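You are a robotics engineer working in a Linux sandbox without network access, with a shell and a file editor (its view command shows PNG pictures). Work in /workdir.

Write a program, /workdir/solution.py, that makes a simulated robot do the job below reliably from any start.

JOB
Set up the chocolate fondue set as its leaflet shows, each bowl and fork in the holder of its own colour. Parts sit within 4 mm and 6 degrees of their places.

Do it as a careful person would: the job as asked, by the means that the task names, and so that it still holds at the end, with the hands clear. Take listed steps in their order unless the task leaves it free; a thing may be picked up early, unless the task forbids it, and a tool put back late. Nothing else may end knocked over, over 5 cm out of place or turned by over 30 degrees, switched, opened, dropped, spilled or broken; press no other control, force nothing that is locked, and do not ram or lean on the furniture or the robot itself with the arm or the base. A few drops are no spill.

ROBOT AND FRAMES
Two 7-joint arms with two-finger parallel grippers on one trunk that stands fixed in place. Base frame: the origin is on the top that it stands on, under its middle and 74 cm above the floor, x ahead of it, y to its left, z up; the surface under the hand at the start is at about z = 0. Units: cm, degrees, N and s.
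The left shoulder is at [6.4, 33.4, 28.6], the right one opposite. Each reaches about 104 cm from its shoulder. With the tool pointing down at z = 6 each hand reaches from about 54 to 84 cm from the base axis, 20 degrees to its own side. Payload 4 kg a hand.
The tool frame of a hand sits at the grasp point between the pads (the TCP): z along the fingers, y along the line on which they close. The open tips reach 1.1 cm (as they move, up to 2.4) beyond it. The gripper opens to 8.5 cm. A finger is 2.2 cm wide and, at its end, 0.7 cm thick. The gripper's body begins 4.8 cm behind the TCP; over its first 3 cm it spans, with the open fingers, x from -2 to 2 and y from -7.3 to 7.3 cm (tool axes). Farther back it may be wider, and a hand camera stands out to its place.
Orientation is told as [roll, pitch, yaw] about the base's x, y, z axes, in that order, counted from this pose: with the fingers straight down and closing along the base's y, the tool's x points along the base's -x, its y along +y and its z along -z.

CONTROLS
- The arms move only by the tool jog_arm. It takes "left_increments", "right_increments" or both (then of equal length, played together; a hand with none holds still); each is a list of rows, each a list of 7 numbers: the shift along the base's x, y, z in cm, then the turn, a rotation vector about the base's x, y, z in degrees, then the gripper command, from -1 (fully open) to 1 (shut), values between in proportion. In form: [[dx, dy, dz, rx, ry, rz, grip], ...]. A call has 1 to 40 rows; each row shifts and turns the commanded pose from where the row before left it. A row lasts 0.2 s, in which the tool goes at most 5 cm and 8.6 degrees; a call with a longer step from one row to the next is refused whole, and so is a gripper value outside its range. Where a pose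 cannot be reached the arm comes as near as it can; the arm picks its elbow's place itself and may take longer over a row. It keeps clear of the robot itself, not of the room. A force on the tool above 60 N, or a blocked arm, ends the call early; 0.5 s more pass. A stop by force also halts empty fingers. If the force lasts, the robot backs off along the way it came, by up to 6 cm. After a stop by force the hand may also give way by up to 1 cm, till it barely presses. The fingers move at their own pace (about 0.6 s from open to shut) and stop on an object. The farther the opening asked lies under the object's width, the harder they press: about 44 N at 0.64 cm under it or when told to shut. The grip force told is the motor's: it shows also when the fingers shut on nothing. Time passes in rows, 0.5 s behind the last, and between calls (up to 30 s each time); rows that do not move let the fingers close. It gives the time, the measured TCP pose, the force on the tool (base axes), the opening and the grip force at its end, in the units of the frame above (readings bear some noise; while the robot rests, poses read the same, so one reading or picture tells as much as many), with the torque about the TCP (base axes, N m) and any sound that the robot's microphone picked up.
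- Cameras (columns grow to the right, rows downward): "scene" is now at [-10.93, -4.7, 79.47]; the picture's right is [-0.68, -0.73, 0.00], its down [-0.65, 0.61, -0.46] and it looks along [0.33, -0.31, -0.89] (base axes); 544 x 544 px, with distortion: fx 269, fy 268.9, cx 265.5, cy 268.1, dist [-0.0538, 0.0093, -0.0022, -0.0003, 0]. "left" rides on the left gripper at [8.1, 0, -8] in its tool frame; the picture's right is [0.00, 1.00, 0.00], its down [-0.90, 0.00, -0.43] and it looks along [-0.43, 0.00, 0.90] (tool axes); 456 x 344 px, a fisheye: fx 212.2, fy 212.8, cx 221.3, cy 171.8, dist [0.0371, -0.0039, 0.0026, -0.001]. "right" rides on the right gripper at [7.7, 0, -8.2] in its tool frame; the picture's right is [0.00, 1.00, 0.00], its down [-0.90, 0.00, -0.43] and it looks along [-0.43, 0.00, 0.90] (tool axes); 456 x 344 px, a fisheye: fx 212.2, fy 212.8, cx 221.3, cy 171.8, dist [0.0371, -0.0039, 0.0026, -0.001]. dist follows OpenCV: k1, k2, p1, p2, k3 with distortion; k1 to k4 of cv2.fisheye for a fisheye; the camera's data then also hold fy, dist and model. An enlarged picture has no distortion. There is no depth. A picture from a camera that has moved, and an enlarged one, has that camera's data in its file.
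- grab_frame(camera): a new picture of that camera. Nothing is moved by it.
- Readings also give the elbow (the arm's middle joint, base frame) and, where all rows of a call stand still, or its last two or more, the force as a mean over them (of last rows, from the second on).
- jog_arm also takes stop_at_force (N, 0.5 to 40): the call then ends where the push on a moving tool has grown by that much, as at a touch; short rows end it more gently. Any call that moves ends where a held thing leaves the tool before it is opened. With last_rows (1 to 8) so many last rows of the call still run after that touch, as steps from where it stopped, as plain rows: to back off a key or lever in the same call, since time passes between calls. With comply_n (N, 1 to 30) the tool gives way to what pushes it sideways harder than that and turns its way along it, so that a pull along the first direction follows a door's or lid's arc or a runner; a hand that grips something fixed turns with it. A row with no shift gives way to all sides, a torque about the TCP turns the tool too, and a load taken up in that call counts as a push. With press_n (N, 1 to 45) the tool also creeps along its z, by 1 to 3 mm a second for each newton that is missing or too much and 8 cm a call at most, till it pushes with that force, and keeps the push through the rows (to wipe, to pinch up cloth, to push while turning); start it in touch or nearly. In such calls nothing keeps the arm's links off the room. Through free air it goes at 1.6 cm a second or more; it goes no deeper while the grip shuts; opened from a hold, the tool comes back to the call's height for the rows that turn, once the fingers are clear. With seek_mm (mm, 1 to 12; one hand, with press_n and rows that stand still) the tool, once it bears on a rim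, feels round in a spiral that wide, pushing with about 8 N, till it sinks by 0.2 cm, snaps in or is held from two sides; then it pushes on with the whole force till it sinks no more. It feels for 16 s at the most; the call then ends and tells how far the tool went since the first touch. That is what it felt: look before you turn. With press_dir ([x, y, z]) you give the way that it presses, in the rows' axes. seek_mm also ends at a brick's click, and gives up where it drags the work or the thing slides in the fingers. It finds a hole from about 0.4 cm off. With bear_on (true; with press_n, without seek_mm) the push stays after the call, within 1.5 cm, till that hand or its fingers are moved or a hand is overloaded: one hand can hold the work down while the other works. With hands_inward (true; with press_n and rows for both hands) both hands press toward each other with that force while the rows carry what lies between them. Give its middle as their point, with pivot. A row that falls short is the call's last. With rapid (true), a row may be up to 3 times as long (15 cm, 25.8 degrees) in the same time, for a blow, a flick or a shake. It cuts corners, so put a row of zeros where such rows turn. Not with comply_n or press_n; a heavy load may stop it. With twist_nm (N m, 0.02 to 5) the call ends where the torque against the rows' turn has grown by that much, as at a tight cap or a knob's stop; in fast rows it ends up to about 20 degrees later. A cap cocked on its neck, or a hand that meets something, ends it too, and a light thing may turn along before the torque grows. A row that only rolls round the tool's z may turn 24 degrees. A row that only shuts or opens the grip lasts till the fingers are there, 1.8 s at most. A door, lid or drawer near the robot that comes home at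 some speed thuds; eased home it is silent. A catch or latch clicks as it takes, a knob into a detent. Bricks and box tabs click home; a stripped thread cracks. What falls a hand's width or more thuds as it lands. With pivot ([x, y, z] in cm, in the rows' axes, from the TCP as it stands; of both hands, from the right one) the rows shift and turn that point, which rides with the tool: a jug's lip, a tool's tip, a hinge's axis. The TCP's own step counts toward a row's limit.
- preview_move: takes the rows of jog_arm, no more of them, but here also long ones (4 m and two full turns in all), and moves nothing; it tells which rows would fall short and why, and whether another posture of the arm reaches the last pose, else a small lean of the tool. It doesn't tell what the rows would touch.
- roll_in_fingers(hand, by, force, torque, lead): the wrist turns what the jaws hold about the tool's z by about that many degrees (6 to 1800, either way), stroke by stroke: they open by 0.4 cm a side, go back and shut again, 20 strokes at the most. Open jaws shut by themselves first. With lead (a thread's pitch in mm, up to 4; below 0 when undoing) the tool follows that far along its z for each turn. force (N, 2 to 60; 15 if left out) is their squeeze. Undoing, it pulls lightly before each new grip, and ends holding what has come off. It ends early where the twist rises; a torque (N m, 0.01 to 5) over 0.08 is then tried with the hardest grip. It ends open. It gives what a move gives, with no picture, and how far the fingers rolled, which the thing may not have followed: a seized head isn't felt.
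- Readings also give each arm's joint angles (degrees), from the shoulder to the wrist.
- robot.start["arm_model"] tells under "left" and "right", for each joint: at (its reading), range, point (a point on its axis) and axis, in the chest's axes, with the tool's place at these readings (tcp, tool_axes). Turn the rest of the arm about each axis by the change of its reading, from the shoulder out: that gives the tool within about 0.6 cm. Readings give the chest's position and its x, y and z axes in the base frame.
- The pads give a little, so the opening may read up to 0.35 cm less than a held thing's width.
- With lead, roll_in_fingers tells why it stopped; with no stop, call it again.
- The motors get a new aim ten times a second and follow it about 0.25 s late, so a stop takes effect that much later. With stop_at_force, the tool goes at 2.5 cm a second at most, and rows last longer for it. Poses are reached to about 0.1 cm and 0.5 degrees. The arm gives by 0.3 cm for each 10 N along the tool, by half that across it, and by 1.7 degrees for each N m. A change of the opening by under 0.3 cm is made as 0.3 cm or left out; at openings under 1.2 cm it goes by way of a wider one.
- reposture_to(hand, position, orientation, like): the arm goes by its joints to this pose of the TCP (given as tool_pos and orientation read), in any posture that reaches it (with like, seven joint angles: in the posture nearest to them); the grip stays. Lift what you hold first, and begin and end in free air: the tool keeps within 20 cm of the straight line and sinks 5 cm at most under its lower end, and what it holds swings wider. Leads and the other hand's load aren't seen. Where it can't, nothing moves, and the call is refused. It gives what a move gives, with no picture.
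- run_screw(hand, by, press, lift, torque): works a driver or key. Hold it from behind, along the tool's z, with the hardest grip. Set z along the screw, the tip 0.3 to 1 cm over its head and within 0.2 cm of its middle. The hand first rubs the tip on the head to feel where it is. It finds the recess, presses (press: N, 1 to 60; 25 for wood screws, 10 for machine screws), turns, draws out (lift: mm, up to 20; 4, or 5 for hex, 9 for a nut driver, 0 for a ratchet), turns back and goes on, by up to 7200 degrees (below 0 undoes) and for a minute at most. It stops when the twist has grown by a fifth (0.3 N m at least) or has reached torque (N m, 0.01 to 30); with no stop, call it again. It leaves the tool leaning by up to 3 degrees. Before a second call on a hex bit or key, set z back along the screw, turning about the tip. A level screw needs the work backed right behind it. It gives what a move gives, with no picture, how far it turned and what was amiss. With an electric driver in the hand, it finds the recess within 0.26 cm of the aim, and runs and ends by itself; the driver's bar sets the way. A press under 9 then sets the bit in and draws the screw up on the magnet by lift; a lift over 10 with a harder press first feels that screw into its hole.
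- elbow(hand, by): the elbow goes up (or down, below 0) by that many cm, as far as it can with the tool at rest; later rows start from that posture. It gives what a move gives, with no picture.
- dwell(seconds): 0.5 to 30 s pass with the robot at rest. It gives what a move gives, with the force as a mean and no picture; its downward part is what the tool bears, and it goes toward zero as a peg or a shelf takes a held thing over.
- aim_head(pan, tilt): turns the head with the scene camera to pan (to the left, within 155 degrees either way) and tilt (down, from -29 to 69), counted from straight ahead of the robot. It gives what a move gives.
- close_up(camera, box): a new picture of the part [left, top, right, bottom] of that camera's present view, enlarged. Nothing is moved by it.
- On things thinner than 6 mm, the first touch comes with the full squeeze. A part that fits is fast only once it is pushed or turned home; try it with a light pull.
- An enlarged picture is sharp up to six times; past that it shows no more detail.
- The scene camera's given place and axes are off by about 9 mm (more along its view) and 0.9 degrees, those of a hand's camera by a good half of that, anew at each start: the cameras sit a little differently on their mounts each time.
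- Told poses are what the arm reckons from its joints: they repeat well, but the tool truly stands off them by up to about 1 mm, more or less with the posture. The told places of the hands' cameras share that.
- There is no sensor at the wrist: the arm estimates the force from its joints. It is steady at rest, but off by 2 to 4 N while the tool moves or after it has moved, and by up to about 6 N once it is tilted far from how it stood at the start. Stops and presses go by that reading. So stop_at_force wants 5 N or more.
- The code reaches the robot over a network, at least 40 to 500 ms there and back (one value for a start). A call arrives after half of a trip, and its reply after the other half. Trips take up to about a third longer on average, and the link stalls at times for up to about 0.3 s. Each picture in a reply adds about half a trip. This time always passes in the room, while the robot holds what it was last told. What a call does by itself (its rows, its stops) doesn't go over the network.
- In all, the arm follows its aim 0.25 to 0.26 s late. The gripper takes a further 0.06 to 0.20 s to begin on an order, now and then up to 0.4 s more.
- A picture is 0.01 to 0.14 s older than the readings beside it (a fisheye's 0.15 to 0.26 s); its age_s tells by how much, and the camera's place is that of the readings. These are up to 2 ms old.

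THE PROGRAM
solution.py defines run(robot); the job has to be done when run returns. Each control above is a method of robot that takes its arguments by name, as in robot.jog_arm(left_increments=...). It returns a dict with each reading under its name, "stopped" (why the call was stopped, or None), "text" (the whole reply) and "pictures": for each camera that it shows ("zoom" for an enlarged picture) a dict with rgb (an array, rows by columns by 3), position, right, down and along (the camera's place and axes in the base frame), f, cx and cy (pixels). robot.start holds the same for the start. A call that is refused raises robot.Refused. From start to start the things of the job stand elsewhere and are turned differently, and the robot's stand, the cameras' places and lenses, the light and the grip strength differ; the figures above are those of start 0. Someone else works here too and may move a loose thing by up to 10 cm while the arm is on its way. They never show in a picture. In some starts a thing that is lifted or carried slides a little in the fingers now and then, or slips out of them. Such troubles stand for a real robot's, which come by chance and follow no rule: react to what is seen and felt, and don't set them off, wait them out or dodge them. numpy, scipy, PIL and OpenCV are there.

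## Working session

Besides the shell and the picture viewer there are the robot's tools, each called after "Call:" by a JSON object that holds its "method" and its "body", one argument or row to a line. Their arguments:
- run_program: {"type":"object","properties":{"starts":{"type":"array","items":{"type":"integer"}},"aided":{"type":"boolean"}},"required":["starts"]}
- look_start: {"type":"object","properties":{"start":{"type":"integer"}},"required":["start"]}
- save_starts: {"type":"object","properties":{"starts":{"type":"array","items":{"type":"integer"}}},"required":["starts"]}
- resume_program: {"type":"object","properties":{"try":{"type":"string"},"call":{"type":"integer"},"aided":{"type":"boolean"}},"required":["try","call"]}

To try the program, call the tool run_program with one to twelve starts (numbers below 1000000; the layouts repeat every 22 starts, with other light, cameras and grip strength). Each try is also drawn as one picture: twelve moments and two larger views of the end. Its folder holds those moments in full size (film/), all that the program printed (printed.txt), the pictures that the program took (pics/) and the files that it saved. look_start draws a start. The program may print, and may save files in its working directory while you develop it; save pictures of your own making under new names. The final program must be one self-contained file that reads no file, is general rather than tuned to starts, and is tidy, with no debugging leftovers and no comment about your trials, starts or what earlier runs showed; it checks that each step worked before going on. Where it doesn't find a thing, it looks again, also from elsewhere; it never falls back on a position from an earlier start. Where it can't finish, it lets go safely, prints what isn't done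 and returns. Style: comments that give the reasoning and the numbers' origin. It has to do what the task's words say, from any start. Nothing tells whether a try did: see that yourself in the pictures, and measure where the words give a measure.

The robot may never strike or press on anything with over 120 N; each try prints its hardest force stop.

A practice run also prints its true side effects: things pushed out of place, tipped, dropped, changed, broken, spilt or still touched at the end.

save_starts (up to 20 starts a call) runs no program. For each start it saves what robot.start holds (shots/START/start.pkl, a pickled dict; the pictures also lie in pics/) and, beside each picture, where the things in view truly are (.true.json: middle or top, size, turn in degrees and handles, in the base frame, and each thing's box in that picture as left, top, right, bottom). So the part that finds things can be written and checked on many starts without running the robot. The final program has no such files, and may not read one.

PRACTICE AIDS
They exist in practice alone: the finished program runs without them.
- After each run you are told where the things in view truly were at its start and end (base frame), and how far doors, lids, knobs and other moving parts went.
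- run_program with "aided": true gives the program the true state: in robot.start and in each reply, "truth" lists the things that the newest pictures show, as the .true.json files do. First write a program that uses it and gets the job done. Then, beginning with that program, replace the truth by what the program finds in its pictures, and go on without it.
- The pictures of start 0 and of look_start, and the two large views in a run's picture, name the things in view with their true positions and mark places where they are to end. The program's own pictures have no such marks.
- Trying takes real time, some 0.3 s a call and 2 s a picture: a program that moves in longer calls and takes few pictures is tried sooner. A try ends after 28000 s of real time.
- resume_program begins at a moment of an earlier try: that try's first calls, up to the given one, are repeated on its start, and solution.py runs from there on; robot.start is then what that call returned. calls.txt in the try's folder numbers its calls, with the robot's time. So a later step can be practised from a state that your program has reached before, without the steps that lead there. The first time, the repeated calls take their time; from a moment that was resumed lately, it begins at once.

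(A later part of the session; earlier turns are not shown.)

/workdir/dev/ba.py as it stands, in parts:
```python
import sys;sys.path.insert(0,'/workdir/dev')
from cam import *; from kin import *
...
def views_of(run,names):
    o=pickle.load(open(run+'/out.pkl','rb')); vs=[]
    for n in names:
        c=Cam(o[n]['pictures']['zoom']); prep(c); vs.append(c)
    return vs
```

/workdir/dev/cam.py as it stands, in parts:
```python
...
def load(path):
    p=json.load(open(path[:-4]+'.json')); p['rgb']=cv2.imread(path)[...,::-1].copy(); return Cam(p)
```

View /tmp/a.png

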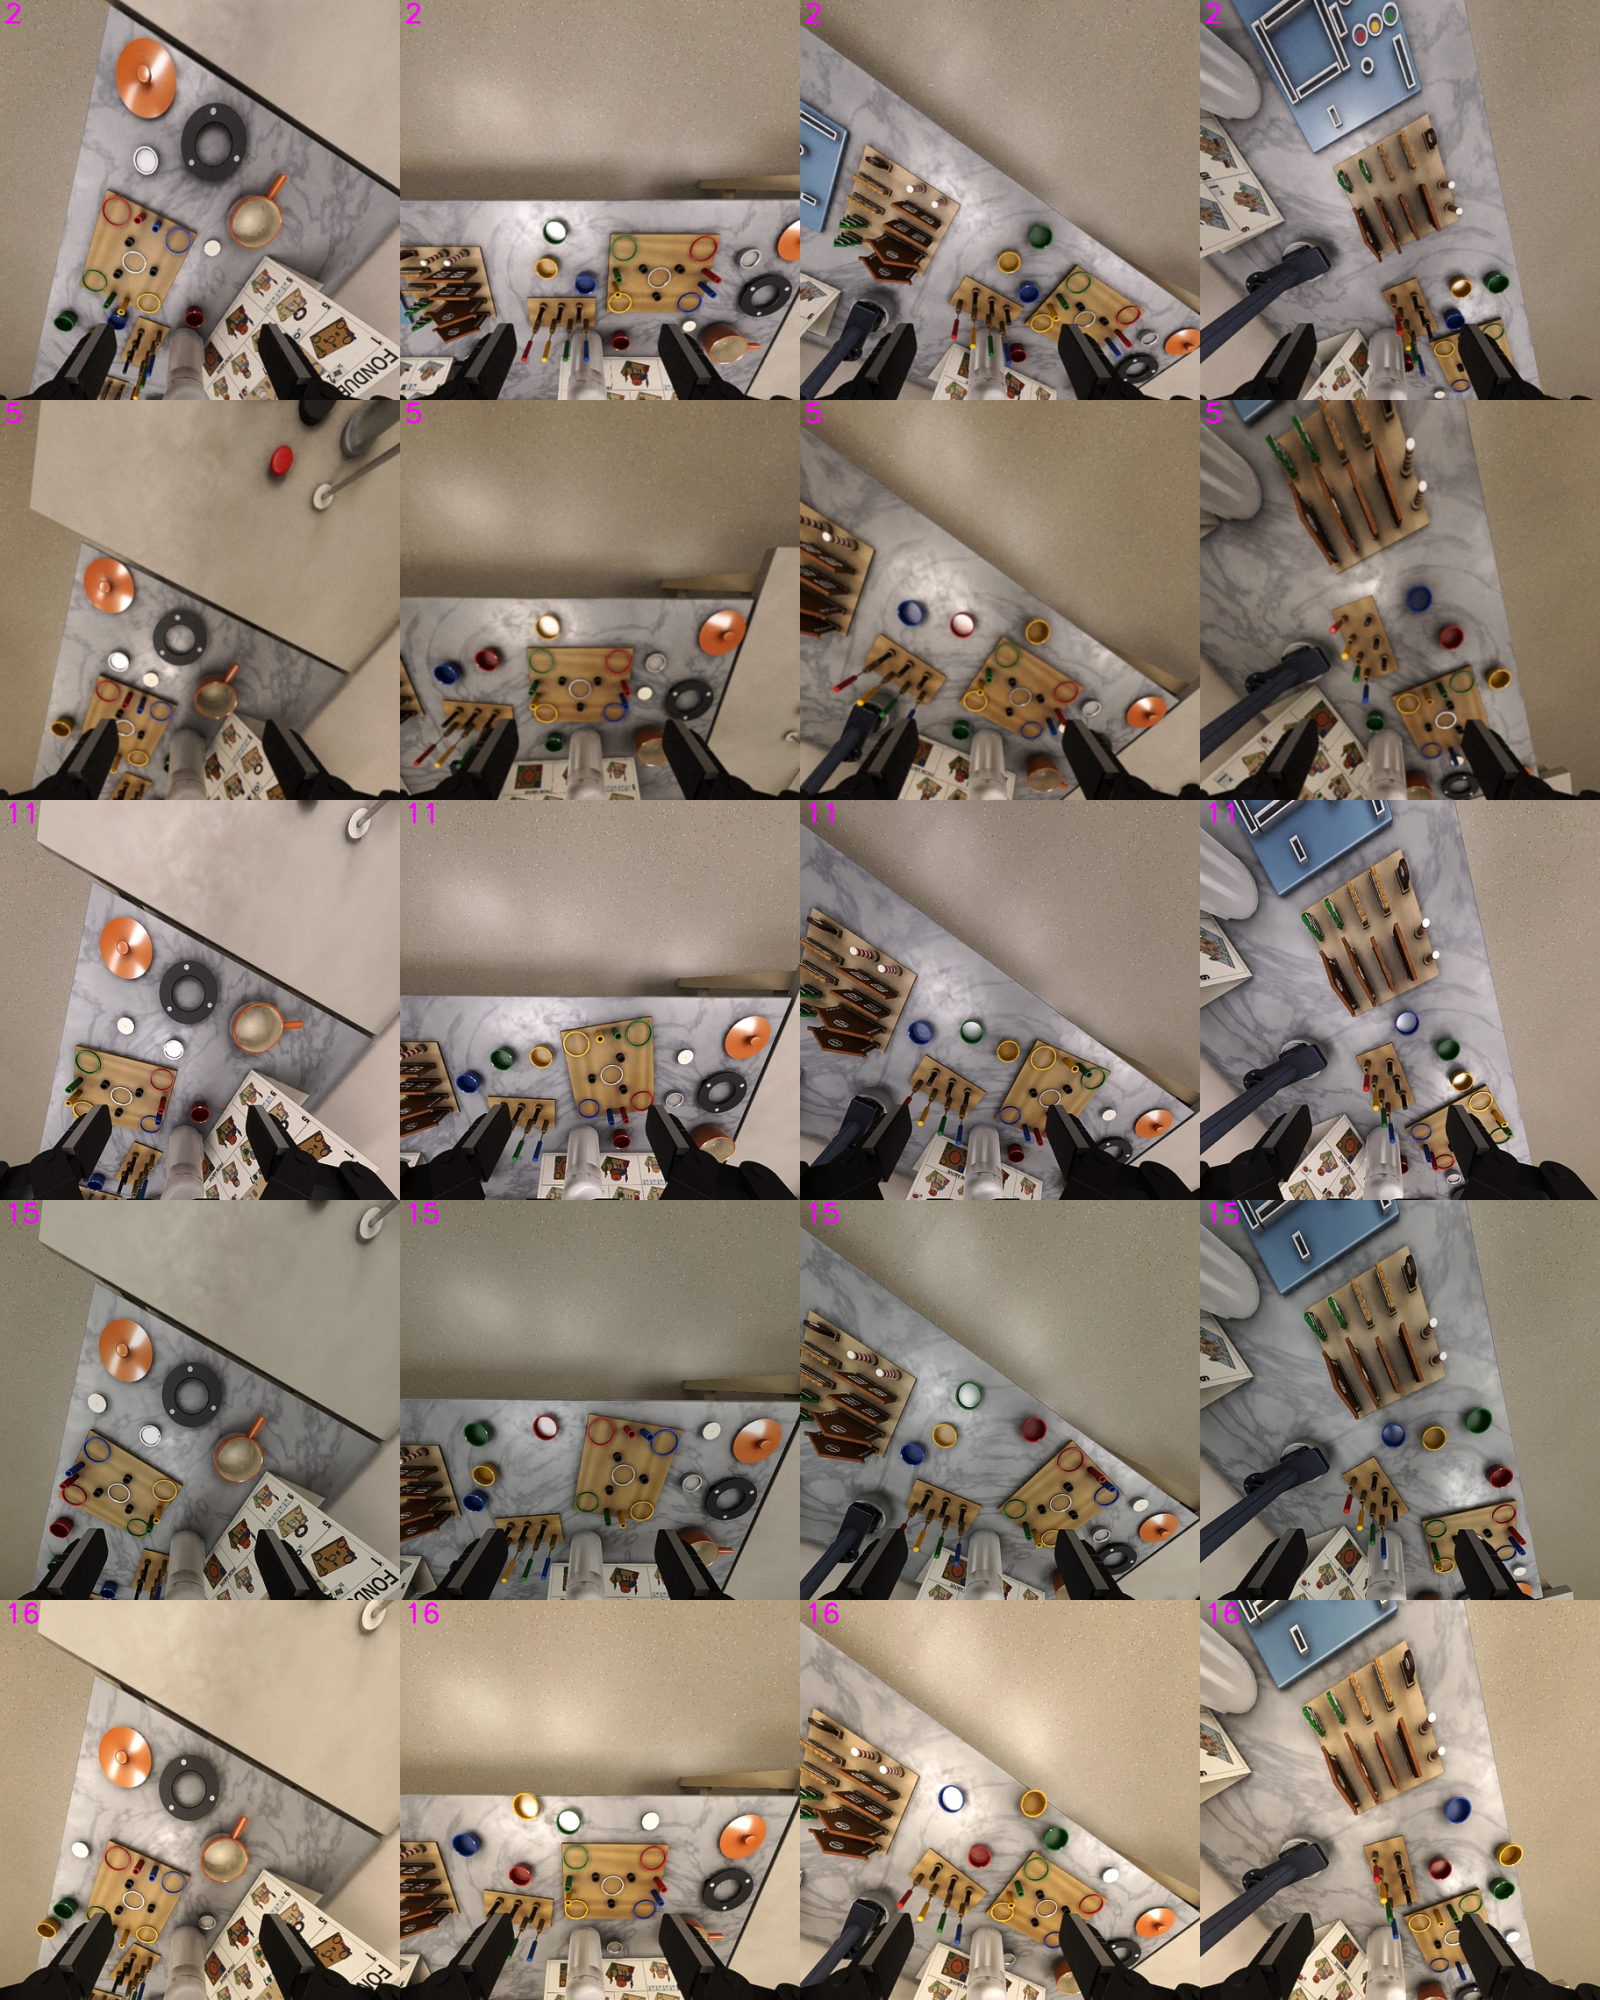

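```bash
cd /workdir; cat > /tmp/sv.py <<'E'
import sys;sys.path.insert(0,'/workdir/dev')
from cam import *
import pickle
o=pickle.load(open(f'runs/007_start1/out.pkl','rb')); print(list(o))
ims=[]
for k in o:
    if 'zoom' in o[k].get('pictures',{}):
        im=o[k]['pictures']['zoom']['rgb'][...,::-1].copy(); cv2.putText(im,str(k),(5,25),0,1,(255,0,255),2); ims.append(cv2.resize(im,(228,228),interpolation=cv2.INTER_AREA))
while len(ims)%8: ims.append(ims[0]*0)
cv2.imwrite('/tmp/a.png',np.vstack([np.hstack(ims[i:i+8]) for i in range(0,len(ims),8)]))
import json
for s in (0,1,5,11):
    things={}
    for c in ('scene','right','left'):
        for t in json.load(open(f'shots/{s}/pics/000_{c}.true.json'))['things']: things[(t['name'],tuple(t['centre']))]=t
    print(s,[(t['name'][:8],t['centre'],t['size'],t['yaw'],t['tilt']) for t in things.values() if 'fork' in t['name'] or 'leg' in t['name']])
E
python3 /tmp/sv.py
```

```text
['f0', 'B0', 'f1', 'B1', 'C1', 'G1', 'R1', 'f2', 'B2', 'C2', 'G2', 'R2', 'f3', 'B3', 'f4', 'B4', 'C4', 'G4', 'R4', 'fpot ring0', 'pot ring0', 'fpot ring1', 'pot ring1', 'ffondue pot0', 'fondue pot0', 'ffondue pot1', 'fondue pot1', 'ffondue pot lid0', 'fondue pot lid0', 'ffondue pot lid1', 'fondue pot lid1', 'ftea light0', 'tea light0', 'ftea light1', 'tea light1', 'fblue dip bowl0', 'blue dip bowl0', 'fblue dip bowl1', 'blue dip bowl1', 'fk0', 'K0', 'Kb0', 'Kc0', 'fk1', 'K1', 'Kb1', 'Kc1', 'fk2', 'K2', 'Kb2', 'Kc2']
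0 [('stand le', [19.3, -21.0, 4.6], [1.2, 1.2, 7.5], 90.0, 0), ('stand le', [19.3, -16.0, 4.6], [1.2, 1.2, 7.5], 90.0, 0), ('stand le', [19.3, -11.0, 4.6], [1.2, 1.2, 7.5], 90.0, 0), ('green fo', [14.6, -18.3, 8.5], [1.2, 1.2, 15.5], 90.0, 3), ('yellow f', [14.6, -13.7, 8.5], [1.2, 1.2, 15.5], 90.0, 3), ('red fond', [14.5, -9.1, 8.5], [1.2, 1.2, 15.5], 90.0, 3)]
1 [('stand le', [23.4, -16.7, 4.6], [1.2, 1.2, 7.5], 81.0, 0), ('stand le', [24.2, -11.7, 4.6], [1.2, 1.2, 7.5], 81.0, 0), ('stand le', [25.0, -6.8, 4.6], [1.2, 1.2, 7.5], 81.0, 0), ('green fo', [19.2, -13.2, 8.5], [1.2, 1.2, 15.5], 81.0, 3), ('yellow f', [19.9, -8.7, 8.5], [1.2, 1.2, 15.5], 81.0, 3), ('red fond', [20.6, -4.1, 8.5], [1.2, 1.2, 15.5], 81.0, 3)]
5 [('stand le', [17.0, -7.8, 4.6], [1.2, 1.2, 7.5], 85.0, 0), ('stand le', [17.5, -2.8, 4.6], [1.2, 1.2, 7.5], 85.0, 0), ('stand le', [17.9, 2.2, 4.6], [1.2, 1.2, 7.5], 85.0, 0), ('green fo', [12.5, -4.6, 8.5], [1.2, 1.2, 15.5], 85.0, 3), ('yellow f', [13.0, 0.0, 8.5], [1.2, 1.2, 15.5], 85.0, 3), ('red fond', [13.4, 4.5, 8.5], [1.2, 1.2, 15.5], 85.0, 3)]
11 [('stand le', [17.8, -20.4, 4.6], [1.2, 1.2, 7.5], 87.0, 0), ('stand le', [18.1, -15.4, 4.6], [1.2, 1.2, 7.5], 87.0, 0), ('stand le', [18.3, -10.4, 4.6], [1.2, 1.2, 7.5], 87.0, 0), ('green fo', [13.2, -17.4, 8.5], [1.2, 1.2, 15.5], 87.0, 3), ('yellow f', [13.5, -12.8, 8.5], [1.2, 1.2, 15.5], 87.0, 3), ('red fond', [13.7, -8.2, 8.5], [1.2, 1.2, 15.5], 87.0, 3)]
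```

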